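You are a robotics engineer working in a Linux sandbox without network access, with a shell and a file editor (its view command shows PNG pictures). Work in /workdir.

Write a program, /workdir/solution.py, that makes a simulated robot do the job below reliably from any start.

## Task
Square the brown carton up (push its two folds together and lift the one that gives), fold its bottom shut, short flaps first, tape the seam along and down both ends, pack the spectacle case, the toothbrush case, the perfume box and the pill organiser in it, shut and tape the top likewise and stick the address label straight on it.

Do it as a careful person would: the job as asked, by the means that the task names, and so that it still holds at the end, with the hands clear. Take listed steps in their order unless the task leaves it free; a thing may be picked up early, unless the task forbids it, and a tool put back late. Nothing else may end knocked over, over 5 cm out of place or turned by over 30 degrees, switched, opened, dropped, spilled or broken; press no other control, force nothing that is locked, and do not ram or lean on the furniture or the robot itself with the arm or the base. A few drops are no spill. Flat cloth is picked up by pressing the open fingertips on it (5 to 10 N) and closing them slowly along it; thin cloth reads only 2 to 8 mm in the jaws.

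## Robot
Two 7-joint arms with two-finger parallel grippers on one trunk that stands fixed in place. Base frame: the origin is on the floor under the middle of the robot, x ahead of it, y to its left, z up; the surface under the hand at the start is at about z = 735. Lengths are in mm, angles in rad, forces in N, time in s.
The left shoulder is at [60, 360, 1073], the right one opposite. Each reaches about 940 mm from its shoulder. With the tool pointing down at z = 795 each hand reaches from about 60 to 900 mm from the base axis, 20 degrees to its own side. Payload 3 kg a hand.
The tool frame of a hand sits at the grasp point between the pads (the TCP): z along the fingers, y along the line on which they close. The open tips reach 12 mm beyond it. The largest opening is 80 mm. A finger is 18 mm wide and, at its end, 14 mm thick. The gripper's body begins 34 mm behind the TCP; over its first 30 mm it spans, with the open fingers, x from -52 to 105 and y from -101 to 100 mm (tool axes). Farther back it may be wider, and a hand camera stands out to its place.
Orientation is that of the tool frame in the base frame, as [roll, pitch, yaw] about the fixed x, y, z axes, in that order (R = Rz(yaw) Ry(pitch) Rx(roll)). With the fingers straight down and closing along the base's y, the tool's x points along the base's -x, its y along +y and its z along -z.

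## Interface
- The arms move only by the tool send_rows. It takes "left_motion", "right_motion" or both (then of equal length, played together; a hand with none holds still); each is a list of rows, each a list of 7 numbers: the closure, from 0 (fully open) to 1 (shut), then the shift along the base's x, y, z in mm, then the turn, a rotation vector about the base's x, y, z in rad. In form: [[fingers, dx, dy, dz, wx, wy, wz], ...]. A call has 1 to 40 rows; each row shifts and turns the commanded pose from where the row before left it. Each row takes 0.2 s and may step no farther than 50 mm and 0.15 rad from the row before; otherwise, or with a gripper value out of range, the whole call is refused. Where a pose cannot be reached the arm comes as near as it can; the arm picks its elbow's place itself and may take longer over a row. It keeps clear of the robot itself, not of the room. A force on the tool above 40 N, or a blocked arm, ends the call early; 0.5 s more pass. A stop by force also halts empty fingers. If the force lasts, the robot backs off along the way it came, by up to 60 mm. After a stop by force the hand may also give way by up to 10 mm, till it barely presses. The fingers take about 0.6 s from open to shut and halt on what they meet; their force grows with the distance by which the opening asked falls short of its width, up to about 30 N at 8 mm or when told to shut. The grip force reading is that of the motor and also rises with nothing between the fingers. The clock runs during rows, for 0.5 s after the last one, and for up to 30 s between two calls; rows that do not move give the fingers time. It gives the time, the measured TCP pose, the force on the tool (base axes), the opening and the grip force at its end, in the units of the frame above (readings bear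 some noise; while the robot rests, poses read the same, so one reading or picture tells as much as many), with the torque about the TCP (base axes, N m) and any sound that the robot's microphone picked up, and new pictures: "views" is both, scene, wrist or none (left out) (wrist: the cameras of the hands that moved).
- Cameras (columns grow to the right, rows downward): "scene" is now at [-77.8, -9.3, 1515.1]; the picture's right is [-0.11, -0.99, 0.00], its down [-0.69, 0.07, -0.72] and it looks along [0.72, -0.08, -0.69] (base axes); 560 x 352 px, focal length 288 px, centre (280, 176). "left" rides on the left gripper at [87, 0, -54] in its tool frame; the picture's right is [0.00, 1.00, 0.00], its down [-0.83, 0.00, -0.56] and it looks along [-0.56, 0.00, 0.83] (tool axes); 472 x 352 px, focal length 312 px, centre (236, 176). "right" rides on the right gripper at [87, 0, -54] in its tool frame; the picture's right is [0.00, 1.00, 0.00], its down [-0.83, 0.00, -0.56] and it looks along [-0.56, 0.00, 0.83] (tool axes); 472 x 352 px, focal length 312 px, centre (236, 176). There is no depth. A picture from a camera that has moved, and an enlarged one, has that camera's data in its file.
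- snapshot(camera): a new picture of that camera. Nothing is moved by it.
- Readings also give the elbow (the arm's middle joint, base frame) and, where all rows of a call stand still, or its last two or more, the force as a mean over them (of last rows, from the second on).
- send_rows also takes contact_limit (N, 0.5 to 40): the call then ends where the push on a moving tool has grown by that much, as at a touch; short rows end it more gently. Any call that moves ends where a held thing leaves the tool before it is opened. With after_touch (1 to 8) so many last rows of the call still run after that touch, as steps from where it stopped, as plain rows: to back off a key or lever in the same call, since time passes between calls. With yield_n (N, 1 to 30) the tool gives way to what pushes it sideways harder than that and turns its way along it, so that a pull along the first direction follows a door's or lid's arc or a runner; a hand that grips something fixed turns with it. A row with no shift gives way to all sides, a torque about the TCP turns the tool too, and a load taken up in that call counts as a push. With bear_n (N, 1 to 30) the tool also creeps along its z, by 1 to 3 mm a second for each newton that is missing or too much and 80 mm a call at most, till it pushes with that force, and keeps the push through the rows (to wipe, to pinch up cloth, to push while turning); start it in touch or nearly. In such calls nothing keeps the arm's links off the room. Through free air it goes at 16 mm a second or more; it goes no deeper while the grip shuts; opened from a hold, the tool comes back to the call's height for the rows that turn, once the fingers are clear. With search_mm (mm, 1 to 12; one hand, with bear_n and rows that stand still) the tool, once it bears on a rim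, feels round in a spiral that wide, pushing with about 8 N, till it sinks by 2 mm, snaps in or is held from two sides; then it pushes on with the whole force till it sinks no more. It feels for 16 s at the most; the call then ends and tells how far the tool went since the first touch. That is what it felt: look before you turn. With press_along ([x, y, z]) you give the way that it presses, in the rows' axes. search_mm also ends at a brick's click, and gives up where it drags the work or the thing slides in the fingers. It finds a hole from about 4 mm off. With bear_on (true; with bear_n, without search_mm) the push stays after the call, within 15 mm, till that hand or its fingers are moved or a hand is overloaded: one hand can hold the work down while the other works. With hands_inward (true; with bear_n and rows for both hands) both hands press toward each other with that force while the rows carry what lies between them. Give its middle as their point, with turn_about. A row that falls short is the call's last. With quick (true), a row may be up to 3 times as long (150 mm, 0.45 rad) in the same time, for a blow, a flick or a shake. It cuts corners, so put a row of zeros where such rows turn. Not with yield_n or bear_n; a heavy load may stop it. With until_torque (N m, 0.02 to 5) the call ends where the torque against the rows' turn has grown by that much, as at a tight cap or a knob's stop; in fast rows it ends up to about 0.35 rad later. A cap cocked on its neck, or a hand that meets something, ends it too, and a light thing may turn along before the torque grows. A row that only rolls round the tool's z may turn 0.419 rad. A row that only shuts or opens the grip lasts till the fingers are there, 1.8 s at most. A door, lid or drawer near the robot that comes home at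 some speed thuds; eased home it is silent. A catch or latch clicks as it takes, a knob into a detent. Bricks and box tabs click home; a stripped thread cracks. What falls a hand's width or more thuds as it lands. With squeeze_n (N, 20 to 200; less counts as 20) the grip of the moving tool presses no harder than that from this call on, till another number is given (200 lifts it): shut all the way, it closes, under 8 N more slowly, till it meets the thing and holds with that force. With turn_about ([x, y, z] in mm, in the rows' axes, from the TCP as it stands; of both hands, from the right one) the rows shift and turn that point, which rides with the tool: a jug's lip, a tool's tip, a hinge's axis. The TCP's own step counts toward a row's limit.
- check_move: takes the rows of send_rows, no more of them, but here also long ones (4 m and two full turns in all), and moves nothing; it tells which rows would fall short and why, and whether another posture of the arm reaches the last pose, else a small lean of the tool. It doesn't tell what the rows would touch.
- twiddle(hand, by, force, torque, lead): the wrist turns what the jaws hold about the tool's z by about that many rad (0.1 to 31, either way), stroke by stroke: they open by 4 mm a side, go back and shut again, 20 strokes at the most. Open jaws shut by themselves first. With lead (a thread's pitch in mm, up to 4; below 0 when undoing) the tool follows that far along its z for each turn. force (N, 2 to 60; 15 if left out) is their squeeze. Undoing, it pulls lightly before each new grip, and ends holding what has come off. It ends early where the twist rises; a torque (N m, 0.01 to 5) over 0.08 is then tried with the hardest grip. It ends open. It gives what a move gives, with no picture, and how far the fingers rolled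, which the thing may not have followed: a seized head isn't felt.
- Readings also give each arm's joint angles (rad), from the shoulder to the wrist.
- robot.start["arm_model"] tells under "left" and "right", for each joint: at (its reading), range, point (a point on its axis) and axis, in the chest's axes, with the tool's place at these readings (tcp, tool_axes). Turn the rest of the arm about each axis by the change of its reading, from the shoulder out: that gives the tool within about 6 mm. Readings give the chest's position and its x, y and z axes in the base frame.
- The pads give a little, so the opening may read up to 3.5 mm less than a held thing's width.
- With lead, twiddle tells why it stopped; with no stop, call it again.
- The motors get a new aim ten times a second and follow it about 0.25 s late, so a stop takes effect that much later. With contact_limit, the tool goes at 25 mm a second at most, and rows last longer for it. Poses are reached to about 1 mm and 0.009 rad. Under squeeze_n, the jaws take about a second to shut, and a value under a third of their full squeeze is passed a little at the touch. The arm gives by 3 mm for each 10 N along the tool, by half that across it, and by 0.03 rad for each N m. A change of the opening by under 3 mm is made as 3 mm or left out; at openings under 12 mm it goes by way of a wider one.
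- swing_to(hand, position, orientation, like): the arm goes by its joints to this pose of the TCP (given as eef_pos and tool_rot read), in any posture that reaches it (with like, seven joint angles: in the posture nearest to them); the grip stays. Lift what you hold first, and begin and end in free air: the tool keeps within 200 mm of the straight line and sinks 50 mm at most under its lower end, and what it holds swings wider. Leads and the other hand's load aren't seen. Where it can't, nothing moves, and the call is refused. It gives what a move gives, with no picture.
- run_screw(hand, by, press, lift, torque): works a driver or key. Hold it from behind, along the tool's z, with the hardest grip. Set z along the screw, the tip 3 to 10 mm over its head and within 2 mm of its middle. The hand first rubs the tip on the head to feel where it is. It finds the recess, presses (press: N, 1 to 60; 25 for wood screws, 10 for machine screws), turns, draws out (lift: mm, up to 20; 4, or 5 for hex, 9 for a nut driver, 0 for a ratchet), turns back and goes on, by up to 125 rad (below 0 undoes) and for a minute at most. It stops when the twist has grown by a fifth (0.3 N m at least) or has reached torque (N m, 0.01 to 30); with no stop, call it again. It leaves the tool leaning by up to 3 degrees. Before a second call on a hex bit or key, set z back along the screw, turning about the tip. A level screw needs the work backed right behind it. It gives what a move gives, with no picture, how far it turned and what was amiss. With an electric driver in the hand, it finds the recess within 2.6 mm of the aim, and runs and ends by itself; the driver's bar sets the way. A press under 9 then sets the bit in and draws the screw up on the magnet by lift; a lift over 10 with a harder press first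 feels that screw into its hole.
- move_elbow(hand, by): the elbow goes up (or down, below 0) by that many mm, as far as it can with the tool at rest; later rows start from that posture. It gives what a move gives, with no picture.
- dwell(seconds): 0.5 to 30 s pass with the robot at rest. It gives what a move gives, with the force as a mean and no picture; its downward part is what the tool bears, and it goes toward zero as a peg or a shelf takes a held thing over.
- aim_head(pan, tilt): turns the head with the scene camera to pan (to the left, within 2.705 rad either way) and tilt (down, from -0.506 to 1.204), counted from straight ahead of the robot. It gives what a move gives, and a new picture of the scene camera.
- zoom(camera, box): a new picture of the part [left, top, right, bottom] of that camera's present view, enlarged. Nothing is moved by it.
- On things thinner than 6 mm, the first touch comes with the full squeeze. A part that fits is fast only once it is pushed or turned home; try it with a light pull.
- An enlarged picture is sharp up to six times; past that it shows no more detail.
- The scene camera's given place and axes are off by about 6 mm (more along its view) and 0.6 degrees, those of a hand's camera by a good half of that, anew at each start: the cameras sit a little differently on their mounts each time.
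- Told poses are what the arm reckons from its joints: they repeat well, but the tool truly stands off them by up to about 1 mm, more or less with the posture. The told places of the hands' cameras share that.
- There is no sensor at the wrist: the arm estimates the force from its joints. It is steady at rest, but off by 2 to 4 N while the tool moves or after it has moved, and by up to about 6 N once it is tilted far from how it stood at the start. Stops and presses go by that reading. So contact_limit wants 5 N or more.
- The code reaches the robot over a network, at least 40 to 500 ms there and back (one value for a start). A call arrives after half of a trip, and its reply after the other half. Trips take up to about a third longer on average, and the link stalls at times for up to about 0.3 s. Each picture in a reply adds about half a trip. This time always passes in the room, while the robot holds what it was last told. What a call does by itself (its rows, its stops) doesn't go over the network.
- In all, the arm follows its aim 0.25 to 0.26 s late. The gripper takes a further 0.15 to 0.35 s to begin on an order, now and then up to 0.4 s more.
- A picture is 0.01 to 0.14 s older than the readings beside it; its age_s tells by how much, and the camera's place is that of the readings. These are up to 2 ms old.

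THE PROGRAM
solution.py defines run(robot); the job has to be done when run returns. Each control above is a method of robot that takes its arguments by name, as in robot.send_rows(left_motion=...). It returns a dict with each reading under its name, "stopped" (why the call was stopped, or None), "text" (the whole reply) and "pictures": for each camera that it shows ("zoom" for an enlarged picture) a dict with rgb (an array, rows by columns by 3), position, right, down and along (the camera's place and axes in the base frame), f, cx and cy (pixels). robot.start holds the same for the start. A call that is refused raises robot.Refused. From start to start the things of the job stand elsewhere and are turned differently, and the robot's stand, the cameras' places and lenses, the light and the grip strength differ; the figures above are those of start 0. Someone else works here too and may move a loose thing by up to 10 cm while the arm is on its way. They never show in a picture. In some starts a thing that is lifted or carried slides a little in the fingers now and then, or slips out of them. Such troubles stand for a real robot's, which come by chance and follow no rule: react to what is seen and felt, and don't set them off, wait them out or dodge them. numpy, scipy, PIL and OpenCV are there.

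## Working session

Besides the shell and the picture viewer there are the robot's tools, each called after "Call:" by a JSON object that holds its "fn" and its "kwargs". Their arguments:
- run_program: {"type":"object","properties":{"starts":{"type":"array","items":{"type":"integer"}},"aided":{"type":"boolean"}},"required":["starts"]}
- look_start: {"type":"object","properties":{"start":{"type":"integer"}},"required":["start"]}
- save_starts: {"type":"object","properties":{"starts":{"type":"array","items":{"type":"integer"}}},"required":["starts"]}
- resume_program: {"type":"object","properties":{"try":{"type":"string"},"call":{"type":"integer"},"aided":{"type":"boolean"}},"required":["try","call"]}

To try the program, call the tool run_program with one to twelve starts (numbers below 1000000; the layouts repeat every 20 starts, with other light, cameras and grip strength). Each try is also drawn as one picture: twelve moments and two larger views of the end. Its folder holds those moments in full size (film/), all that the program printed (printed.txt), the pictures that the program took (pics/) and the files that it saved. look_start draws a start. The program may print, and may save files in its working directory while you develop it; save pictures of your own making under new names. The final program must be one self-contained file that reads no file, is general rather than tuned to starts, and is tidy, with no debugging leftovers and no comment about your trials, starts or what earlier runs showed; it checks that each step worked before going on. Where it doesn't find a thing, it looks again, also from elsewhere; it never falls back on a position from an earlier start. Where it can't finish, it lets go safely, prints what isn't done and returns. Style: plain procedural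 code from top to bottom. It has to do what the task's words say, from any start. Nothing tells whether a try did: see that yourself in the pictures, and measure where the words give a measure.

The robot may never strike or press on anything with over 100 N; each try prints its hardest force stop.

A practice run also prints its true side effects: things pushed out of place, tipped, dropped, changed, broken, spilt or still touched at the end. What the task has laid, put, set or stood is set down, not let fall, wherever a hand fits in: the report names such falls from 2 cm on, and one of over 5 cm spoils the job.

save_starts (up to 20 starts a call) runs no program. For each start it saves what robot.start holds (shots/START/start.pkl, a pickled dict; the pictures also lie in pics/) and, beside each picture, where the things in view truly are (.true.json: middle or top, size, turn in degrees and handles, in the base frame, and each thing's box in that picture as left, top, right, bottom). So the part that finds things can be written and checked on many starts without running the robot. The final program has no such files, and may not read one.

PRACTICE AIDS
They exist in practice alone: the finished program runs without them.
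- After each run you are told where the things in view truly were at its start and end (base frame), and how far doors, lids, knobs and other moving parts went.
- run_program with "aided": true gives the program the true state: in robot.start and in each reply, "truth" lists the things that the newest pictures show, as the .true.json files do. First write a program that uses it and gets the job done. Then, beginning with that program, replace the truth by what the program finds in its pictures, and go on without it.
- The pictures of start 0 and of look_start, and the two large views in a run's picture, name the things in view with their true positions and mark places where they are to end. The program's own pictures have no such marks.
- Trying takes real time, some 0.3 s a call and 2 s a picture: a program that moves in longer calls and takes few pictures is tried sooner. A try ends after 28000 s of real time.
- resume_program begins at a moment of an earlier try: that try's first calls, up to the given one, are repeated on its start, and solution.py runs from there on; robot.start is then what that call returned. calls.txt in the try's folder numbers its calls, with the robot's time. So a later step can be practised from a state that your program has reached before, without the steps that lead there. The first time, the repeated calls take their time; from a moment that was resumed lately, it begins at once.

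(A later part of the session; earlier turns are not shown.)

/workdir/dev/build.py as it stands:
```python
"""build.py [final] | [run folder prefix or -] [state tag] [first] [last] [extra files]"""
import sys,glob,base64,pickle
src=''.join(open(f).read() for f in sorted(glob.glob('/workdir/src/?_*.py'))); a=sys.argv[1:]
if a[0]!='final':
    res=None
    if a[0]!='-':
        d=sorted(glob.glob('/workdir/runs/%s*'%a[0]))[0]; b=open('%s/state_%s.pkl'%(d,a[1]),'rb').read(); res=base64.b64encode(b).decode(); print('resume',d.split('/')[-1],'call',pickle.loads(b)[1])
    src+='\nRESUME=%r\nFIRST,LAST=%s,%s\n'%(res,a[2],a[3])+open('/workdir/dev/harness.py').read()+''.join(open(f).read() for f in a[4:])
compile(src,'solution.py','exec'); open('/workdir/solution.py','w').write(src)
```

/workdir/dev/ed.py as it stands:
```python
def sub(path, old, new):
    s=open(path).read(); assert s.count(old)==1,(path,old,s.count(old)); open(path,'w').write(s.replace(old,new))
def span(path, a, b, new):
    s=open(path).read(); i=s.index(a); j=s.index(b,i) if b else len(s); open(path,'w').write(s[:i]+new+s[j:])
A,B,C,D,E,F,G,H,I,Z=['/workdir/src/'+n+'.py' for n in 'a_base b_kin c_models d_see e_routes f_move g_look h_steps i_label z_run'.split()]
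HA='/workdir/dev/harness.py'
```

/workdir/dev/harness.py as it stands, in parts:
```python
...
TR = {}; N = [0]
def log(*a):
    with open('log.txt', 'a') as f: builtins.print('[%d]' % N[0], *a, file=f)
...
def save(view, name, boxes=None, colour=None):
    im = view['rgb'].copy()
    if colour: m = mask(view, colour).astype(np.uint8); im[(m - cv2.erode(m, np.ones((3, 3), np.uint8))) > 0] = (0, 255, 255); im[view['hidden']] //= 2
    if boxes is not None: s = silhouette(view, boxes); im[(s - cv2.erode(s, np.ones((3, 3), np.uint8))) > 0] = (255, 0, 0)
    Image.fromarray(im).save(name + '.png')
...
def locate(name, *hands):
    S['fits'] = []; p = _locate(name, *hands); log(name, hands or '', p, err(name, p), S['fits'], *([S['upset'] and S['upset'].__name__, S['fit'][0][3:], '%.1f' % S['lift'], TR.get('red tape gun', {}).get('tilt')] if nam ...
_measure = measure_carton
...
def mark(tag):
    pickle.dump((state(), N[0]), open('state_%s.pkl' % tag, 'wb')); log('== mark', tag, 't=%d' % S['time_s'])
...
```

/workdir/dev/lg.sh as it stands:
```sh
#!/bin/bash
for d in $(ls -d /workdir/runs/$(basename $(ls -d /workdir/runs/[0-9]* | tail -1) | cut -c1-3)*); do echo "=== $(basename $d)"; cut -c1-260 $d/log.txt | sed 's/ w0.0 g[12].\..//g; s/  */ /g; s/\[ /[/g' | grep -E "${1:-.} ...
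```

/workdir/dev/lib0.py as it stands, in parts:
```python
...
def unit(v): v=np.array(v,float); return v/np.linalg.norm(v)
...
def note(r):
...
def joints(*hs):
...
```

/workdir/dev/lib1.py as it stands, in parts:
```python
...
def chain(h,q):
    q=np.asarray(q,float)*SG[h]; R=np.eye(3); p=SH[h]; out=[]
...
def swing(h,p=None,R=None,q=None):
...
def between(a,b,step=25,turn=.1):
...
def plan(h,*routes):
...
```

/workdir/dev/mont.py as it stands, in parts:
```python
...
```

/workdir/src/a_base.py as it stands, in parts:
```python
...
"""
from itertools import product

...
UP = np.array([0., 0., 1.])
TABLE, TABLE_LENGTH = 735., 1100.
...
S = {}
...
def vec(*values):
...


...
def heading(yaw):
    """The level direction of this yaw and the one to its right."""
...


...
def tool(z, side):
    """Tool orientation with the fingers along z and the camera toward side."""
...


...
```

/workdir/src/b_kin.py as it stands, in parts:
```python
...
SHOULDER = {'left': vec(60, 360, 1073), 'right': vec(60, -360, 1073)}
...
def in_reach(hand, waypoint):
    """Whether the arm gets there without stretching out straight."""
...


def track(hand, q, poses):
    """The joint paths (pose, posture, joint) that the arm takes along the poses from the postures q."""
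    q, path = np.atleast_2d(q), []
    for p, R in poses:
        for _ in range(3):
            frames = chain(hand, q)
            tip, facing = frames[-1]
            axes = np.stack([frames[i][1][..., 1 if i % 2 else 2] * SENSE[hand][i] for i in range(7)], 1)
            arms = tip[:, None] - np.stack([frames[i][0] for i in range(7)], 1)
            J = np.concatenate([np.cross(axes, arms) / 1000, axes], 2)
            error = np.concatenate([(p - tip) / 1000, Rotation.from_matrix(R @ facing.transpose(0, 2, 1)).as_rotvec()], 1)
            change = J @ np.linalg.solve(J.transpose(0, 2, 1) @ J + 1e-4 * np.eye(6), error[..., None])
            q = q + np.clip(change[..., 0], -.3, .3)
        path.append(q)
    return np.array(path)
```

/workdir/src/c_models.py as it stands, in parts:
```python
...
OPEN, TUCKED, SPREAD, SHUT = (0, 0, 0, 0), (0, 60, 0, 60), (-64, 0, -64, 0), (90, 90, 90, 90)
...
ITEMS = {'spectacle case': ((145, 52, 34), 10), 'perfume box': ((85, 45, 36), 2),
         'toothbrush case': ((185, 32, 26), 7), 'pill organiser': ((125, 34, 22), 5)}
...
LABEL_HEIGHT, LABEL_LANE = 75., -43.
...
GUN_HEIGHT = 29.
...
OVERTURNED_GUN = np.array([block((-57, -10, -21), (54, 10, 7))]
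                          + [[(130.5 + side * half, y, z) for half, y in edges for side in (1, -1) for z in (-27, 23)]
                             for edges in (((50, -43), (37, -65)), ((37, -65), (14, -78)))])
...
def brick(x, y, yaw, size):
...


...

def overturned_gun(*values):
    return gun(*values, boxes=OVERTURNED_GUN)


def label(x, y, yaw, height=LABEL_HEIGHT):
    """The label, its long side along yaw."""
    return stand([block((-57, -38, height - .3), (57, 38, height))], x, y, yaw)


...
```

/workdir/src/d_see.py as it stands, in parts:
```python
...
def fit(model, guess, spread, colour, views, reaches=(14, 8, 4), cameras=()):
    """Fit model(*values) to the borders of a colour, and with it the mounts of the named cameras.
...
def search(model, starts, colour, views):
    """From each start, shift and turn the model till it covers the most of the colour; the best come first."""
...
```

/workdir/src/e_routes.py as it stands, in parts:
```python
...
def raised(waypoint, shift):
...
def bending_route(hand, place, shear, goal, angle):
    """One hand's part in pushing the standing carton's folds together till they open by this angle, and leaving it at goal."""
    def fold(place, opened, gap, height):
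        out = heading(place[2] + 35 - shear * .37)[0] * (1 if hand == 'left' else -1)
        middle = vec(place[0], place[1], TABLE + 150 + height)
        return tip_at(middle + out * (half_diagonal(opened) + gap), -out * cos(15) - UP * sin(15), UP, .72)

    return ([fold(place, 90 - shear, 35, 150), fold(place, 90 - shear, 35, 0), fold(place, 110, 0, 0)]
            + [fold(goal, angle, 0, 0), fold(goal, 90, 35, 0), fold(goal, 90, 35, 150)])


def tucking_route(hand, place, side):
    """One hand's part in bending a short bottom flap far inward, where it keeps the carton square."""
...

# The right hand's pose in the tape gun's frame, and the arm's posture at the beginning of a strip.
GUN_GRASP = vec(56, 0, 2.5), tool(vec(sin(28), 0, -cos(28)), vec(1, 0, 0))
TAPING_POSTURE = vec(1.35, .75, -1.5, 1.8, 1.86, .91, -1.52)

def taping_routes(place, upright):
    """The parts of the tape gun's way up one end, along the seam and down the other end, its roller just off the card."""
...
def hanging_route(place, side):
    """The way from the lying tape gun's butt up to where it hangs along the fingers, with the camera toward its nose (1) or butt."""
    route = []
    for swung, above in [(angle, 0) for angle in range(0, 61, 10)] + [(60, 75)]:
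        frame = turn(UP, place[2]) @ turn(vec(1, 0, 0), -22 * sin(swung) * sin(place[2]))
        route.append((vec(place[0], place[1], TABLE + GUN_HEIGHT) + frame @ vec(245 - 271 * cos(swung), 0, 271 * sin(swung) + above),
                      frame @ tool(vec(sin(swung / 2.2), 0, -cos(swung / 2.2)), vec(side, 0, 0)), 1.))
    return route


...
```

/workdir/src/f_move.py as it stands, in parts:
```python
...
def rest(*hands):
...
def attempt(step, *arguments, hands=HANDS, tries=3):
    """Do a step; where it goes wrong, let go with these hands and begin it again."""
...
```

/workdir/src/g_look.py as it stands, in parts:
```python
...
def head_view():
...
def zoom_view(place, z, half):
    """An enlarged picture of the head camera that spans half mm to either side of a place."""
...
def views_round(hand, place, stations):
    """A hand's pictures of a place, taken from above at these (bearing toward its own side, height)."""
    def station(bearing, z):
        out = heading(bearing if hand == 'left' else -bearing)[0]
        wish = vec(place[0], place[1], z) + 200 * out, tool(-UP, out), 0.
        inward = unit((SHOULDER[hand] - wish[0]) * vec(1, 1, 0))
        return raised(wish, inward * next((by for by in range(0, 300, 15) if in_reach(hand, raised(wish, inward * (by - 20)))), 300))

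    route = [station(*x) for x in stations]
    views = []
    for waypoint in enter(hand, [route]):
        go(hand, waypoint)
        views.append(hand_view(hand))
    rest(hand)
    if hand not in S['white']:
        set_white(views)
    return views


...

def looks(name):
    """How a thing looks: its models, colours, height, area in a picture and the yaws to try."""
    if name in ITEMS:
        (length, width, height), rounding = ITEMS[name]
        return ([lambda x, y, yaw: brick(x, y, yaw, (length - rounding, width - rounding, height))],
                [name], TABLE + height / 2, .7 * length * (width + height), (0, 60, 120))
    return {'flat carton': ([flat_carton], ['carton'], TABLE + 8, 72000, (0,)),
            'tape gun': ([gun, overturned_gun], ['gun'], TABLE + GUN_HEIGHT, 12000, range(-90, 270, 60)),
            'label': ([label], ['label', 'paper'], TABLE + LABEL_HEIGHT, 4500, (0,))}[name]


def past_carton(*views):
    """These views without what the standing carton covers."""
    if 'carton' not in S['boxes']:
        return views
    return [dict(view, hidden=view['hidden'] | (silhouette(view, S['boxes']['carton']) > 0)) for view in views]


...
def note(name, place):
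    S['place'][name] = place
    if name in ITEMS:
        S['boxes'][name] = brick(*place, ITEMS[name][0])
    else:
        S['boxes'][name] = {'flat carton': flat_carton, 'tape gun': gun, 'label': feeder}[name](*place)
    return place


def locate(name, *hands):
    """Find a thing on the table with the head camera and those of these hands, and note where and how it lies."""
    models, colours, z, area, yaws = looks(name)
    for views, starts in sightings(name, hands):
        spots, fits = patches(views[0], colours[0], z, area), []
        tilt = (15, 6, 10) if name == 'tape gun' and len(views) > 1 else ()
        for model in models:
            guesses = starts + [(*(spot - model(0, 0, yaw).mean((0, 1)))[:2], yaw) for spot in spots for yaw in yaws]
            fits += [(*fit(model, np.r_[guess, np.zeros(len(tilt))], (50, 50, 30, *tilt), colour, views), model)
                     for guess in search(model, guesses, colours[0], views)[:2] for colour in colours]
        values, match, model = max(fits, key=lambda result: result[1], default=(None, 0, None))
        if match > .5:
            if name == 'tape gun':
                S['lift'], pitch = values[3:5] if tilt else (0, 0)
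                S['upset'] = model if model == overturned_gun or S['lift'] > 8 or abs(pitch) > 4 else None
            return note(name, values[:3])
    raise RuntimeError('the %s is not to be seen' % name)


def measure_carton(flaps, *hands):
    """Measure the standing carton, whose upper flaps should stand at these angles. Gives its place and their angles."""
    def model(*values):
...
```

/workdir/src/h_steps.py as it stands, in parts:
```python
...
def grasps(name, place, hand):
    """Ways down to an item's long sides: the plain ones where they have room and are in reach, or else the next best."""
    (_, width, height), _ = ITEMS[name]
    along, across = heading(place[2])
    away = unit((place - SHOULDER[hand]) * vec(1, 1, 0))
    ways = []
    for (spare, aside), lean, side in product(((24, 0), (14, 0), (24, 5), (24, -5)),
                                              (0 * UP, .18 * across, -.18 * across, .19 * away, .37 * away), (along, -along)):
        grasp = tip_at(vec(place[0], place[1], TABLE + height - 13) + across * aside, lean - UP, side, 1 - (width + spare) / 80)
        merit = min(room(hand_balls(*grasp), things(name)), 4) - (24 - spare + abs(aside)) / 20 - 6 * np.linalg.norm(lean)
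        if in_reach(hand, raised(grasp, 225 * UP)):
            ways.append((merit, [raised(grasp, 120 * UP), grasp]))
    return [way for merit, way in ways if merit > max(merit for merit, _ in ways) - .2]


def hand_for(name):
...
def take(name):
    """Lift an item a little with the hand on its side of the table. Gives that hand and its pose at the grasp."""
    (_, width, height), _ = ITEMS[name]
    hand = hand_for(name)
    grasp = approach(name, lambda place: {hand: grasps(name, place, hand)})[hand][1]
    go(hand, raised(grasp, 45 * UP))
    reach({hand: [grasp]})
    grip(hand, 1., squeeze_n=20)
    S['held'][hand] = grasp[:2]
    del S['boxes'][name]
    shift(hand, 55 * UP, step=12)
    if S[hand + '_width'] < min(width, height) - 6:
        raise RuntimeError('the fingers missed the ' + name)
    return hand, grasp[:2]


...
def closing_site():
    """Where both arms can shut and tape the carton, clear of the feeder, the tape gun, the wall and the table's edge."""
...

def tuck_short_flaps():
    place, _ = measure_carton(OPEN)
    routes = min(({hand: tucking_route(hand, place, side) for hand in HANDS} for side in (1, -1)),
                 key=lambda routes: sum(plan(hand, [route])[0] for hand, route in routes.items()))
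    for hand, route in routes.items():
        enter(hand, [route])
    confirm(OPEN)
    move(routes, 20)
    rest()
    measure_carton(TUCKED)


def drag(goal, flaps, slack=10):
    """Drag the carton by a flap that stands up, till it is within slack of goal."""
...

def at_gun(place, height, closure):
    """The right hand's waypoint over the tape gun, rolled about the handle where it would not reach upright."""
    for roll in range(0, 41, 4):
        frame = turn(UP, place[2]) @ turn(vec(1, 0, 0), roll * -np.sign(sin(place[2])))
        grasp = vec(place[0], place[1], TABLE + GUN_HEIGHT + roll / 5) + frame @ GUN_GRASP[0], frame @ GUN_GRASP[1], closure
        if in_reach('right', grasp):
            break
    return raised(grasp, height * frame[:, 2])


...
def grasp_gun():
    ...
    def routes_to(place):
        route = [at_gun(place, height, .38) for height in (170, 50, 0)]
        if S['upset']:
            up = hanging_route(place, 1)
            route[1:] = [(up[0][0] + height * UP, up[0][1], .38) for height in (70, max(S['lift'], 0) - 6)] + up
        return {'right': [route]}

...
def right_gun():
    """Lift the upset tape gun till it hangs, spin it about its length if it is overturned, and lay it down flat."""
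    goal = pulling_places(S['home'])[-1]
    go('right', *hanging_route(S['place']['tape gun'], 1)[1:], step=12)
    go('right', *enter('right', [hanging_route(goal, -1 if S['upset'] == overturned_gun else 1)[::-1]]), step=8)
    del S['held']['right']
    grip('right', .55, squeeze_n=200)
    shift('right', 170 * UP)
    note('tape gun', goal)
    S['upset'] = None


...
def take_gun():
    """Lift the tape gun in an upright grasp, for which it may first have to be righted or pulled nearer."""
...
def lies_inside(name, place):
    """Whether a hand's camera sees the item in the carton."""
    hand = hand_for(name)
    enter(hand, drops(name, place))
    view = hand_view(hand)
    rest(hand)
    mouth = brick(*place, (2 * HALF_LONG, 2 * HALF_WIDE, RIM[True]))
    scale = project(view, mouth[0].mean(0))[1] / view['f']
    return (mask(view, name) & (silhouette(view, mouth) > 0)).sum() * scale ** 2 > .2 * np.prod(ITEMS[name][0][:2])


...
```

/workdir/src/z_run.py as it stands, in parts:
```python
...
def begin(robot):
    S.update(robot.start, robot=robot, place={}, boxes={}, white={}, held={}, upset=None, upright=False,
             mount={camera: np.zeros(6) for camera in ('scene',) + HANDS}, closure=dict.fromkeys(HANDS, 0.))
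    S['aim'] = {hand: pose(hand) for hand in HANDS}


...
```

```bash
cd /workdir; cat > /tmp/e2.py <<'EOF'
exec(open('/workdir/dev/ed.py').read())
# reach helper
sub(B,'''def track(hand''','''def within_reach(hand, waypoint):
    """The waypoint, drawn toward the shoulder till the arm reaches it with ease."""
    inward = unit((SHOULDER[hand] - waypoint[0]) * vec(1, 1, 0))
    return raised(waypoint, inward * next((by for by in range(0, 300, 15) if in_reach(hand, raised(waypoint, inward * (by - 20)))), 300))


def track(hand''')
span(G,"        wish = vec(place[0], place[1], z) + 200 * out","\n    route = [station","        return within_reach(hand, (vec(place[0], place[1], z) + 200 * out, tool(-UP, out), 0.))\n")
# bending leaves the carton at the goal's yaw
sub(E,"out = heading(place[2] + 35 - shear * .37)[0] * (1","out = heading(place[2] + 35)[0] * (1")
sub(E,"""    return ([fold(place, 90 - shear, 35, 150), fold(place, 90 - shear, 35, 0), fold(place, 110, 0, 0)]""","""    start = place - vec(0, 0, shear * .37)
    return ([fold(start, 90 - shear, 35, 150), fold(start, 90 - shear, 35, 0), fold(start, 110, 0, 0)]""")
sub(H,"""def tuck_short_flaps():
    place, _ = measure_carton(OPEN)
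""","""def tuck_short_flaps():
    place, _ = measure_carton(OPEN)
    if plan('left', [tucking_route('left', place, 1)])[0] > 20:
        place, _ = drag(vec(*S['site'][:2], 80), OPEN, 20)
""")
# items on their side
sub(Z,"S.update(robot.start, robot=robot, place={}, boxes={},","S.update(robot.start, robot=robot, place={}, boxes={}, size={name: size for name, (size, _) in ITEMS.items()},\n            ")
sub(H,"""    (_, width, height), _ = ITEMS[name]
    along, across""","""    _, width, height = S['size'][name]
    along, across""")
sub(H,"""    (_, width, height), _ = ITEMS[name]
    hand = hand_for(name)""","""    hand = hand_for(name)""")
sub(H,"< min(width, height) - 6:","< min(S['size'][name]) - 6:")
sub(H,".2 * np.prod(ITEMS[name][0][:2])",".2 * np.prod(S['size'][name][:2])")
sub(G,"brick(*place, ITEMS[name][0])","brick(*place, S['size'][name])")
span(G,"def looks(name):","def past_carton",'''def looks(name):
    """How a thing looks: its models for the ways it may lie, its colours, height, area in a picture and the yaws to try."""
    if name in ITEMS:
        (length, width, height), rounding = ITEMS[name]
        models = {size: partial(brick, size=size - vec(rounding, rounding, 0)) for size in ((length, width, height), (length, height, width))}
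        return models, [name], TABLE + height / 2, .7 * length * (width + height), (0, 60, 120)
    return {'flat carton': ({'flat': flat_carton}, ['carton'], TABLE + 8, 72000, (0,)),
            'tape gun': ({'flat': gun, 'overturned': partial(gun, boxes=OVERTURNED_GUN)}, ['gun'], TABLE + GUN_HEIGHT, 12000, range(-90, 270, 60)),
            'label': ({'flat': label}, ['label', 'paper'], TABLE + LABEL_HEIGHT, 4500, (0,))}[name]


''')
span(G,"        for model in models:","    raise RuntimeError('the %s is not to be seen'",'''        for lie, model in models.items():
            guesses = starts + [(*(spot - model(0, 0, yaw).mean((0, 1)))[:2], yaw) for spot in spots for yaw in yaws]
            fits += [(*fit(model, np.r_[guess, np.zeros(len(tilt))], (50, 50, 30, *tilt), colour, views), lie)
                     for guess in search(model, guesses, colours[0], views)[:2] for colour in colours]
        values, match, lie = max(fits, key=lambda result: result[1] + .15 * (result[2] == S['size'].get(name)), default=(None, 0, None))
        if match > .5:
            if name in ITEMS:
                S['size'][name] = lie
            elif name == 'tape gun':
                S['lift'], pitch = values[3:5] if tilt else (0, 0)
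                S['upset'] = lie if lie == 'overturned' or S['lift'] > 8 or abs(pitch) > 4 else None
            return note(name, values[:3])
''')
sub(A,"from itertools import product","from functools import partial\nfrom itertools import product")
span(C,"def overturned_gun","def label(","")
sub(H,"S['upset'] == overturned_gun","S['upset'] == 'overturned'")
sub(HA,"S['upset'] and S['upset'].__name__,","S['upset'],")
sub(HA,"if name == 'tape gun' else []))","if name == 'tape gun' else ['ON SIDE'] if name in ITEMS and S['size'][name] != ITEMS[name][0] else []))")
# far upset gun
sub(H,"def at_gun(place, height, closure):","def at_gun(place, height, closure, seat=GUN_GRASP):")
sub(H,"+ frame @ GUN_GRASP[0], frame @ GUN_GRASP[1], closure","+ frame @ seat[0], frame @ seat[1], closure")
sub(H,"""            up = hanging_route(place, 1)
            route[1:] = [(up[0][0] + height * UP, up[0][1], .38) for height in (70, max(S['lift'], 0) - 6)] + up
""","""            route[1:] = [at_gun(place, height, .38, BUTT_GRASP) for height in (70, max(S['lift'], 0) - 6)] + hanging_route(place, 1)[1:]
""")
sub(E,"""# The right hand's pose in the tape gun's frame, and""","""# The right hand's poses in the tape gun's frame, and""")
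sub(E,"TAPING_POSTURE = vec(1.35","BUTT_GRASP = vec(-26, 0, 0), tool(-UP, vec(1, 0, 0))\nTAPING_POSTURE = vec(1.35")
sub(E,"""vec(side, 0, 0)), 1.))
    return route""","""vec(side, 0, 0)), 1.))
    return [within_reach('right', way) for way in route]""")
EOF
python3 /tmp/e2.py; cat src/z_run.py | head -8
cat > dev/g5.py <<'EOF'

def gun_truth():
    head_view(); zoom_view(S['place']['tape gun'], 760, 300); t = TR.get('red tape gun'); return t and 'red tape gun' in S['seen'] and (t['centre'], t['handles'][0], t['yaw'], t.get('tilt'))
_grip = grip
def grip(hand, closure, **k):
    w = _grip(hand, closure, **k)
    if closure == 1: log('grip', w, S['right_eef_pos'])
    return w
def extra_step():
    rng = np.random.default_rng(int(abs(S['place']['spectacle case'][1] * 100)))
    for k in range(3):
        upright = bool(rng.integers(2)); S['upright'] = upright; place = closing_site()
        take_gun()
        route = [way for ways in taping_routes(place, upright).values() for way in ways]
        q = plan('right', [route], like=TAPING_POSTURE)[1]; now = joints('right'); f = rng.uniform(.25, 1)
        line = between(chain('right', now)[-1], chain('right', q)[-1], 5, .5); goal = line[int(f * len(line))]; q = now + f * (q - now)
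        swing('right', track('right', q, between(chain('right', q)[-1], goal, 40, .15))[-1, 0])
        del S['held']['right']; grip('right', .55); rest('right'); log('DROP %.2f' % f, upright, gun_truth()); save(zoom_view(vec(820, -400), 760, 400), 'drop%d' % k); mark('d%d' % k)
        attempt(lay_gun_down, hands=['right'], tries=4); rest('right'); log('BACK', gun_truth())
EOF
python3 dev/build.py - - 0 1 dev/g5.py
```

```text
# ---------------------------------------------------------------- the job

def begin(robot):
    S.update(robot.start, robot=robot, place={}, boxes={}, size={name: size for name, (size, _) in ITEMS.items()},
             white={}, held={}, upset=None, upright=False,
             mount={camera: np.zeros(6) for camera in ('scene',) + HANDS}, closure=dict.fromkeys(HANDS, 0.))
    S['aim'] = {hand: pose(hand) for hand in HANDS}
```

Call:
{"fn": "run_program", "kwargs": {"starts": [68,69,70,73,74,75], "aided": true}}

```text
start 68: the program ran to its end; ended at 208 s after 118 calls; force stops 0; side effects: none; picture: runs/115_start68/film.png
truly, at the start (base frame, mm): brown carton middle [750.0, -22.0, 737.0], turned -89.0 degrees; spectacle case middle [754.0, 335.0, 752.0], turned -20.0 degrees; brown carton inside top [706.0, -23.0, 823.0], turned -89.0 degrees; toothbrush case middle [756.0, -414.0, 748.0], turned -89.0 degrees; perfume box middle [745.0, 177.0, 753.0], turned -102.0 degrees; pill organiser middle [652.0, -378.0, 746.0], turned -102.0 degrees; address label middle [908.0, 299.0, 810.0], turned -73.0 degrees; brown carton back bottom flap middle [660.0, -194.0, 747.0], turned to 0.0 degrees (shut 90.0, open 0.0); brown carton back wall middle [754.0, -191.0, 747.0], turned to 178.0 degrees (shut 90.0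, open 0.0); brown carton front bottom flap middle [656.0, -24.0, 737.0], turned to 0.0 degrees (shut 90.0, open 0.0); brown carton left bottom flap middle [659.0, 11.0, 744.0], turned to 0.0 degrees (shut 90.0, open 0.0); brown carton back top flap middle [848.0, -189.0, 747.0], turned to 0.0 degrees (shut 90.0, open 0.0); brown carton left wall middle [749.0, 13.0, 744.0], turned to 2.0 degrees (shut 90.0, open 0.0); brown carton front top flap middle [844.0, -19.0, 737.0], turned to 0.0 degrees (shut 90.0, open 0.0); brown carton left top flap middle [839.0, 16.0, 744.0], turned to 0.0 degrees (shut 90.0, open 0.0)
truly, at the end (base frame, mm): spectacle case middle [754.0, 335.0, 752.0], turned -20.0 degrees; brown carton inside top [601.0, 100.0, 830.0], turned -99.0 degrees; toothbrush case middle [756.0, -414.0, 748.0], turned -89.0 degrees; perfume box middle [747.0, 177.0, 753.0], turned -98.0 degrees; pill organiser middle [652.0, -378.0, 746.0], turned -102.0 degrees; address label middle [908.0, 299.0, 810.0], turned -73.0 degrees
truly, parts that move: brown carton back bottom flap turns from 90 (shut) to 0 (open) degrees: 0 at the start, 0 to 0.4 on the way, 0.4 at the end; brown carton back wall turns from 90 (shut) to 0 (open) degrees: 178 at the start, 178 to 178 on the way, 178 at the end; brown carton front bottom flap turns from 90 (shut) to 0 (open) degrees: 0 at the start, 0 to 0 on the way, -0 at the end; brown carton left bottom flap turns from 90 (shut) to 0 (open) degrees: 0 at the start, 0 to 0.4 on the way, 0.4 at the end; brown carton back top flap turns from 90 (shut) to 0 (open) degrees: 0 at the start, 0 to 0.1 on the way, 0.1 at the end; brown carton left wall turns from 90 (shut) to 0 (open) degrees: 2 at the start, 2 to 2 on the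 way, 2 at the end; brown carton front top flap turns from 90 (shut) to 0 (open) degrees: 0 at the start, 0 to 0.5 on the way, 0.5 at the end; brown carton left top flap turns from 90 (shut) to 0 (open) degrees: 0 at the start, -0.2 to 0 on the way, -0.2 at the end
Trying again, because out of the reach of the right arm
Trying again, because out of the reach of the right arm
Trying again, because out of the reach of the right arm

start 69: the program ran to its end; ended at 79 s after 47 calls; force stops 0; side effects: none; picture: runs/115_start69/film.png
truly, at the start (base frame, mm): spectacle case middle [595.0, 297.0, 752.0], turned -89.0 degrees; brown carton inside top [692.0, 53.0, 823.0], turned -90.0 degrees; toothbrush case middle [692.0, -372.0, 748.0], turned -92.0 degrees; perfume box middle [735.0, 301.0, 753.0], turned 102.0 degrees; pill organiser middle [617.0, -357.0, 746.0], turned -93.0 degrees; address label middle [837.0, 313.0, 810.0], turned -90.0 degrees; brown carton back bottom flap middle [643.0, -117.0, 747.0], turned to 0.0 degrees (shut 90.0, open 0.0); brown carton back wall middle [737.0, -117.0, 747.0], turned to 178.0 degrees (shut 90.0, open 0.0); brown carton back top flap middle [831.0, -117.0, 747.0], turned to 0.0 degrees (shut 90.0, open 0.0); brown carton front bottom flap middle [643.0, 53.0, 737.0], turned to 0.0 degrees (shut 90.0, open 0.0); brown carton left bottom flap middle [647.0, 88.0, 744.0], turned to 0.0 degrees (shut 90.0, open 0.0); brown carton left wall middle [737.0, 88.0, 744.0], turned to 2.0 degrees (shut 90.0, open 0.0); red tape gun middle [846.0, -396.0, 764.0], turned -80.0 degrees; brown carton front top flap middle [831.0, 53.0, 737.0], turned to 0.0 degrees (shut 90.0, open 0.0)
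truly, at the end (base frame, mm): spectacle case middle [595.0, 297.0, 752.0], turned -89.0 degrees; brown carton inside top [692.0, 53.0, 823.0], turned -90.0 degrees; toothbrush case middle [692.0, -372.0, 748.0], turned -92.0 degrees; perfume box middle [735.0, 301.0, 753.0], turned 102.0 degrees; pill organiser middle [617.0, -357.0, 746.0], turned -93.0 degrees; address label middle [837.0, 313.0, 810.0], turned -90.0 degrees; red tape gun middle [830.0, -392.0, 764.0], turned -77.0 degrees; pack of tie-on tags middle [1052.0, -382.0, 752.0], turned -87.0 degrees; brown carton back top flap middle [831.0, -117.0, 747.0], turned to 0.0 degrees (shut 90.0, open 0.0); brown carton back wall middle [737.0, -117.0, 747.0], turned to 178.0 degrees (shut 90.0, open 0.0); brown carton back bottom flap middle [643.0, -117.0, 747.0], turned to 0.0 degrees (shut 90.0, open 0.0); pack of rubber bands middle [1082.0, -522.0, 752.0], turned -87.0 degrees; leaflet middle [1079.0, -42.0, 868.0], turned -90.0 degrees; brown carton front top flap middle [831.0, 53.0, 737.0], turned to 0.0 degrees (shut 90.0, open 0.0)
truly, parts that move: brown carton back bottom flap turns from 90 (shut) to 0 (open) degrees: 0 at the start, 0 to 0 on the way, 0 at the end; brown carton back wall turns from 90 (shut) to 0 (open) degrees: 178 at the start, 178 to 178 on the way, 178 at the end; brown carton back top flap turns from 90 (shut) to 0 (open) degrees: 0 at the start, 0 to 0 on the way, 0 at the end; brown carton front bottom flap turns from 90 (shut) to 0 (open) degrees: 0 at the start, 0 to 0 on the way, 0 at the end; brown carton left bottom flap turns from 90 (shut) to 0 (open) degrees: 0 at the start, 0 to 0 on the way, 0 at the end; brown carton left wall turns from 90 (shut) to 0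 (open) degrees: 2 at the start, 2 to 2 on the way, 2 at the end; brown carton front top flap turns from 90 (shut) to 0 (open) degrees: 0 at the start, 0 to 0 on the way, 0 at the end; brown carton left top flap turns from 90 (shut) to 0 (open) degrees: 0 at the start, 0 to 0 on the way, 0 at the end

start 70: the program ran to its end; ended at 138 s after 82 calls; force stops 0; side effects: lp brush on the floor; lp pills on the floor; picture: runs/115_start70/film.png
truly, at the start (base frame, mm): brown carton middle [691.0, -17.0, 737.0], turned -85.0 degrees; spectacle case middle [685.0, 354.0, 752.0], turned 160.0 degrees; brown carton inside top [647.0, -21.0, 823.0], turned -85.0 degrees; toothbrush case middle [740.0, -427.0, 748.0], turned -84.0 degrees; perfume box middle [740.0, 189.0, 753.0], turned 49.0 degrees; pill organiser middle [671.0, -442.0, 746.0], turned -92.0 degrees; address label middle [901.0, 306.0, 810.0], turned -96.0 degrees; brown carton back bottom flap middle [611.0, -194.0, 747.0], turned to 0.0 degrees (shut 90.0, open 0.0); brown carton left bottom flap middle [598.0, 10.0, 744.0], turned to 0.0 degrees (shut 90.0, open 0.0); brown carton front bottom flap middle [597.0, -25.0, 737.0], turned to 0.0 degrees (shut 90.0, open 0.0); brown carton back wall middle [705.0, -187.0, 747.0], turned to 178.0 degrees (shut 90.0, open 0.0); brown carton left wall middle [688.0, 18.0, 744.0], turned to 2.0 degrees (shut 90.0, open 0.0); brown carton left top flap middle [778.0, 25.0, 744.0], turned to 0.0 degrees (shut 90.0, open 0.0); brown carton back top flap middle [798.0, -179.0, 747.0], turned to 0.0 degrees (shut 90.0, open 0.0)
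truly, at the end (base frame, mm): spectacle case middle [685.0, 354.0, 752.0], turned 160.0 degrees; brown carton inside top [645.0, -24.0, 828.0], turned -85.0 degrees; toothbrush case middle [388.0, -457.0, 13.0], turned 173.0 degrees; perfume box middle [740.0, 189.0, 753.0], turned 49.0 degrees; pill organiser middle [892.0, -219.0, 11.0], turned -69.0 degrees; address label middle [901.0, 306.0, 810.0], turned -96.0 degrees
truly, parts that move: brown carton back bottom flap turns from 90 (shut) to 0 (open) degrees: 0 at the start, -0.1 to 0 on the way, -0.1 at the end; brown carton left bottom flap turns from 90 (shut) to 0 (open) degrees: 0 at the start, 0 to 0.2 on the way, 0.2 at the end; brown carton front bottom flap turns from 90 (shut) to 0 (open) degrees: 0 at the start, 0 to 0.1 on the way, 0.1 at the end; brown carton back wall turns from 90 (shut) to 0 (open) degrees: 178 at the start, 178 to 178 on the way, 178 at the end; brown carton left wall turns from 90 (shut) to 0 (open) degrees: 2 at the start, 2 to 2 on the way, 2 at the end; brown carton left top flap turns from 90 (shut) to 0 (open) degrees: 0 at the start, 0 to 0.1 on the way, 0.1 at the end; brown carton back top flap turns from 90 (shut) to 0 (open) degrees: 0 at the start, 0 to 0.4 on the way, 0.4 at the end; brown carton front top flap turns from 90 (shut) to 0 (open) degrees: 0 at the start, 0 to 0.2 on the way, 0.2 at the end
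Trying again, because out of the reach of the right arm
Trying again, because out of the reach of the right arm
Trying again, because out of the reach of the right arm

start 73: the program ran to its end; ended at 111 s after 64 calls; force stops 0; side effects: none; picture: runs/115_start73/film.png
truly, at the start (base frame, mm): brown carton middle [737.0, -147.0, 737.0], turned -90.0 degrees; spectacle case middle [622.0, 113.0, 752.0], turned -88.0 degrees; brown carton inside top [692.0, -147.0, 823.0], turned -90.0 degrees; toothbrush case middle [694.0, -624.0, 748.0], turned -83.0 degrees; perfume box middle [723.0, 136.0, 753.0], turned 121.0 degrees; pill organiser middle [632.0, -601.0, 746.0], turned 93.0 degrees; address label middle [837.0, 113.0, 810.0], turned -90.0 degrees; brown carton back bottom flap middle [643.0, -317.0, 747.0], turned to 0.0 degrees (shut 90.0, open 0.0); brown carton left bottom flap middle [647.0, -112.0, 744.0], turned to 0.0 degrees (shut 90.0, open 0.0); brown carton front bottom flap middle [643.0, -147.0, 737.0], turned to 0.0 degrees (shut 90.0, open 0.0); brown carton back wall middle [737.0, -317.0, 747.0], turned to 178.0 degrees (shut 90.0, open 0.0); brown carton left wall middle [737.0, -112.0, 744.0], turned to 2.0 degrees (shut 90.0, open 0.0)
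truly, at the end (base frame, mm): spectacle case middle [622.0, 113.0, 752.0], turned -88.0 degrees; brown carton inside top [688.0, -154.0, 828.0], turned -88.0 degrees; toothbrush case middle [694.0, -624.0, 748.0], turned -83.0 degrees; perfume box middle [723.0, 136.0, 753.0], turned 121.0 degrees; pill organiser middle [632.0, -601.0, 746.0], turned 93.0 degrees; address label middle [837.0, 113.0, 810.0], turned -90.0 degrees
truly, parts that move: brown carton back bottom flap turns from 90 (shut) to 0 (open) degrees: 0 at the start, 0 to 0.2 on the way, 0.2 at the end; brown carton left bottom flap turns from 90 (shut) to 0 (open) degrees: 0 at the start, 0 to 0 on the way, 0 at the end; brown carton front bottom flap turns from 90 (shut) to 0 (open) degrees: 0 at the start, 0 to 0 on the way, 0 at the end; brown carton back wall turns from 90 (shut) to 0 (open) degrees: 178 at the start, 178 to 178 on the way, 178 at the end; brown carton left wall turns from 90 (shut) to 0 (open) degrees: 2 at the start, 2 to 2 on the way, 2 at the end; brown carton left top flap turns from 90 (shut) to 0 (open) degrees: 0 at the start, 0 to 0 on the way, 0 at the end; brown carton front top flap turns from 90 (shut) to 0 (open) degrees: 0 at the start, 0 to 0.5 on the way, 0.5 at the end; brown carton right bottom flap turns from 90 (shut) to 0 (open) degrees: -0 at the start, -0 to -0 on the way, 0 at the end
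Trying again, because out of the reach of the right arm
Trying again, because out of the reach of the right arm
Trying again, because out of the reach of the right arm

start 74: the program ran to its end; ended at 79 s after 65 calls; force stops 0; side effects: none; picture: runs/115_start74/film.png
truly, at the start (base frame, mm): brown carton middle [713.0, -28.0, 737.0], turned -93.0 degrees; spectacle case middle [615.0, 276.0, 752.0], turned 95.0 degrees; brown carton inside top [668.0, -26.0, 823.0], turned -93.0 degrees; toothbrush case middle [673.0, -465.0, 748.0], turned -82.0 degrees; perfume box middle [703.0, 228.0, 753.0], turned -72.0 degrees; pill organiser middle [591.0, -396.0, 746.0], turned 77.0 degrees; address label middle [814.0, 200.0, 810.0], turned -93.0 degrees; brown carton back bottom flap middle [611.0, -193.0, 747.0], turned to 0.0 degrees (shut 90.0, open 0.0); brown carton back wall middle [705.0, -197.0, 747.0], turned to 178.0 degrees (shut 90.0, open 0.0); brown carton back top flap middle [798.0, -202.0, 747.0], turned to 0.0 degrees (shut 90.0, open 0.0); brown carton front bottom flap middle [619.0, -23.0, 737.0], turned to 0.0 degrees (shut 90.0, open 0.0); brown carton left bottom flap middle [625.0, 12.0, 744.0], turned to 0.0 degrees (shut 90.0, open 0.0); brown carton left wall middle [714.0, 7.0, 744.0], turned to 2.0 degrees (shut 90.0, open 0.0); brown carton front top flap middle [806.0, -32.0, 737.0], turned to 0.0 degrees (shut 90.0, open 0.0); brown carton left top flap middle [804.0, 3.0, 744.0], turned to 0.0 degrees (shut 90.0, open 0.0)
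truly, at the end (base frame, mm): spectacle case middle [615.0, 276.0, 752.0], turned 95.0 degrees; brown carton inside top [664.0, -22.0, 828.0], turned -97.0 degrees; toothbrush case middle [673.0, -465.0, 748.0], turned -82.0 degrees; perfume box middle [703.0, 228.0, 753.0], turned -72.0 degrees; pill organiser middle [591.0, -396.0, 746.0], turned 77.0 degrees; address label middle [814.0, 200.0, 810.0], turned -93.0 degrees
truly, parts that move: brown carton back bottom flap turns from 90 (shut) to 0 (open) degrees: 0 at the start, 0 to 0 on the way, 0 at the end; brown carton back wall turns from 90 (shut) to 0 (open) degrees: 178 at the start, 178 to 178 on the way, 178 at the end; brown carton back top flap turns from 90 (shut) to 0 (open) degrees: 0 at the start, 0 to 0.4 on the way, 0.4 at the end; brown carton front bottom flap turns from 90 (shut) to 0 (open) degrees: 0 at the start, 0 to 0 on the way, 0 at the end; brown carton left bottom flap turns from 90 (shut) to 0 (open) degrees: 0 at the start, 0 to 0 on the way, 0 at the end; brown carton left wall turns from 90 (shut) to 0 (open) degrees: 2 at the start, 2 to 2 on the way, 2 at the end; brown carton front top flap turns from 90 (shut) to 0 (open) degrees: 0 at the start, 0 to 0 on the way, 0 at the end; brown carton left top flap turns from 90 (shut) to 0 (open) degrees: 0 at the start, 0 to 0 on the way, 0 at the end
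Trying again, because out of the reach of the right arm
Trying again, because out of the reach of the right arm
Trying again, because out of the reach of the right arm

start 75: the program ran to its end; ended at 159 s after 99 calls; force stops 0; side effects: none; picture: runs/115_start75/film.png
truly, at the start (base frame, mm): brown carton middle [744.0, -39.0, 737.0], turned -85.0 degrees; spectacle case middle [770.0, 271.0, 752.0], turned 172.0 degrees; brown carton inside top [699.0, -43.0, 823.0], turned -85.0 degrees; toothbrush case middle [809.0, -458.0, 748.0], turned -89.0 degrees; perfume box middle [840.0, 164.0, 753.0], turned 66.0 degrees; pill organiser middle [714.0, -547.0, 746.0], turned -65.0 degrees; address label middle [947.0, 223.0, 810.0], turned -72.0 degrees; brown carton back bottom flap middle [665.0, -216.0, 747.0], turned to 0.0 degrees (shut 90.0, open 0.0); brown carton right bottom flap middle [672.0, -251.0, 740.0], turned to -0.0 degrees (shut 90.0, open 0.0); brown carton front bottom flap middle [650.0, -47.0, 737.0], turned to 0.0 degrees (shut 90.0, open 0.0); brown carton left bottom flap middle [651.0, -12.0, 744.0], turned to 0.0 degrees (shut 90.0, open 0.0); brown carton back wall middle [759.0, -208.0, 747.0], turned to 178.0 degrees (shut 90.0, open 0.0); brown carton left wall middle [741.0, -4.0, 744.0], turned to 2.0 degrees (shut 90.0, open 0.0); brown carton left top flap middle [830.0, 4.0, 744.0], turned to 0.0 degrees (shut 90.0, open 0.0); brown carton back top flap middle [852.0, -200.0, 747.0], turned to 0.0 degrees (shut 90.0, open 0.0); brown carton front top flap middle [837.0, -31.0, 737.0], turned to 0.0 degrees (shut 90.0, open 0.0)
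truly, at the end (base frame, mm): spectacle case middle [770.0, 271.0, 752.0], turned 172.0 degrees; brown carton inside top [663.0, -5.0, 824.0], turned -89.0 degrees; toothbrush case middle [794.0, -458.0, 748.0], turned -97.0 degrees; perfume box middle [840.0, 166.0, 753.0], turned 66.0 degrees; pill organiser middle [714.0, -547.0, 746.0], turned -65.0 degrees; address label middle [947.0, 223.0, 810.0], turned -72.0 degrees
truly, parts that move: brown carton back bottom flap turns from 90 (shut) to 0 (open) degrees: 0 at the start, 0 to 0.7 on the way, 0.7 at the end; brown carton right bottom flap turns from 90 (shut) to 0 (open) degrees: -0 at the start, -0.5 to -0 on the way, -0.5 at the end; brown carton front bottom flap turns from 90 (shut) to 0 (open) degrees: 0 at the start, -0.3 to 0 on the way, -0.3 at the end; brown carton left bottom flap turns from 90 (shut) to 0 (open) degrees: 0 at the start, 0 to 0.5 on the way, 0.5 at the end; brown carton back wall turns from 90 (shut) to 0 (open) degrees: 178 at the start, 178 to 178 on the way, 178 at the end; brown carton left wall turns from 90 (shut) to 0 (open) degrees: 2 at the start, 2 to 2 on the way, 2 at the end; brown carton left top flap turns from 90 (shut) to 0 (open) degrees: 0 at the start, -0.6 to 0 on the way, -0.6 at the end; brown carton back top flap turns from 90 (shut) to 0 (open) degrees: 0 at the start, -0.6 to 0 on the way, -0.6 at the end
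Trying again, because out of the reach of the right arm
Trying again, because out of the reach of the right arm
Trying again, because out of the reach of the right arm
```

```bash
cd /workdir; dev/lg.sh 'DROP|BACK|FAIL|grip [0-9.]+ \[' | cut -c1-190; python3 dev/mont.py 3 0.7 runs/115*/drop*.png
```

```text
=== 115_start68
[44] grip 22.1 [865.4, -450.6, 769.1]
[58] grip 22.1 [840.6, -448.3, 767.4]
[68] DROP 0.80 False False
[118] FAILED RuntimeError('out of the reach of the right arm') [('extra_step', 1913), ('attempt', 943), ('lay_gun_down', 1491), ('take_gun', 1475), ('grasp_gun', 1434), ('approach', 1122), (
=== 115_start69
[44] grip 22.0 [820.2, -361.3, 767.0]
[47] FAILED RuntimeError('a move was stopped: stopped in row 4 (right hand): the held thing left the tool; the commanded pose is now the measured one') [('extra_step', 1907), ('take_gun', 14
=== 115_start70
[44] grip 22.1 [864.5, -428.0, 769.5]
[57] grip 22.1 [824.4, -426.4, 766.1]
[67] DROP 0.57 False False
[82] FAILED RuntimeError('out of the reach of the right arm') [('extra_step', 1913), ('attempt', 943), ('lay_gun_down', 1491), ('take_gun', 1475), ('grasp_gun', 1434), ('approach', 1122), ('
=== 115_start73
[44] grip 22.0 [823.1, -560.1, 766.2]
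[53] DROP 0.40 True False
[64] FAILED RuntimeError('out of the reach of the right arm') [('extra_step', 1913), ('attempt', 943), ('lay_gun_down', 1491), ('take_gun', 1475), ('grasp_gun', 1434), ('approach', 1122), ('
=== 115_start74
[44] grip 22.1 [811.4, -502.4, 766.8]
[53] DROP 0.45 True False
[65] FAILED RuntimeError('out of the reach of the right arm') [('extra_step', 1913), ('attempt', 943), ('lay_gun_down', 1491), ('take_gun', 1475), ('grasp_gun', 1434), ('approach', 1122), ('
=== 115_start75
[48] grip 29.2 [907.9, -508.4, 775.3]
[62] grip 22.1 [846.3, -508.5, 767.5]
[72] DROP 0.77 False False
[99] FAILED RuntimeError('out of the reach of the right arm') [('extra_step', 1913), ('attempt', 943), ('lay_gun_down', 1491), ('take_gun', 1475), ('grasp_gun', 1434), ('approach', 1122), ('
```

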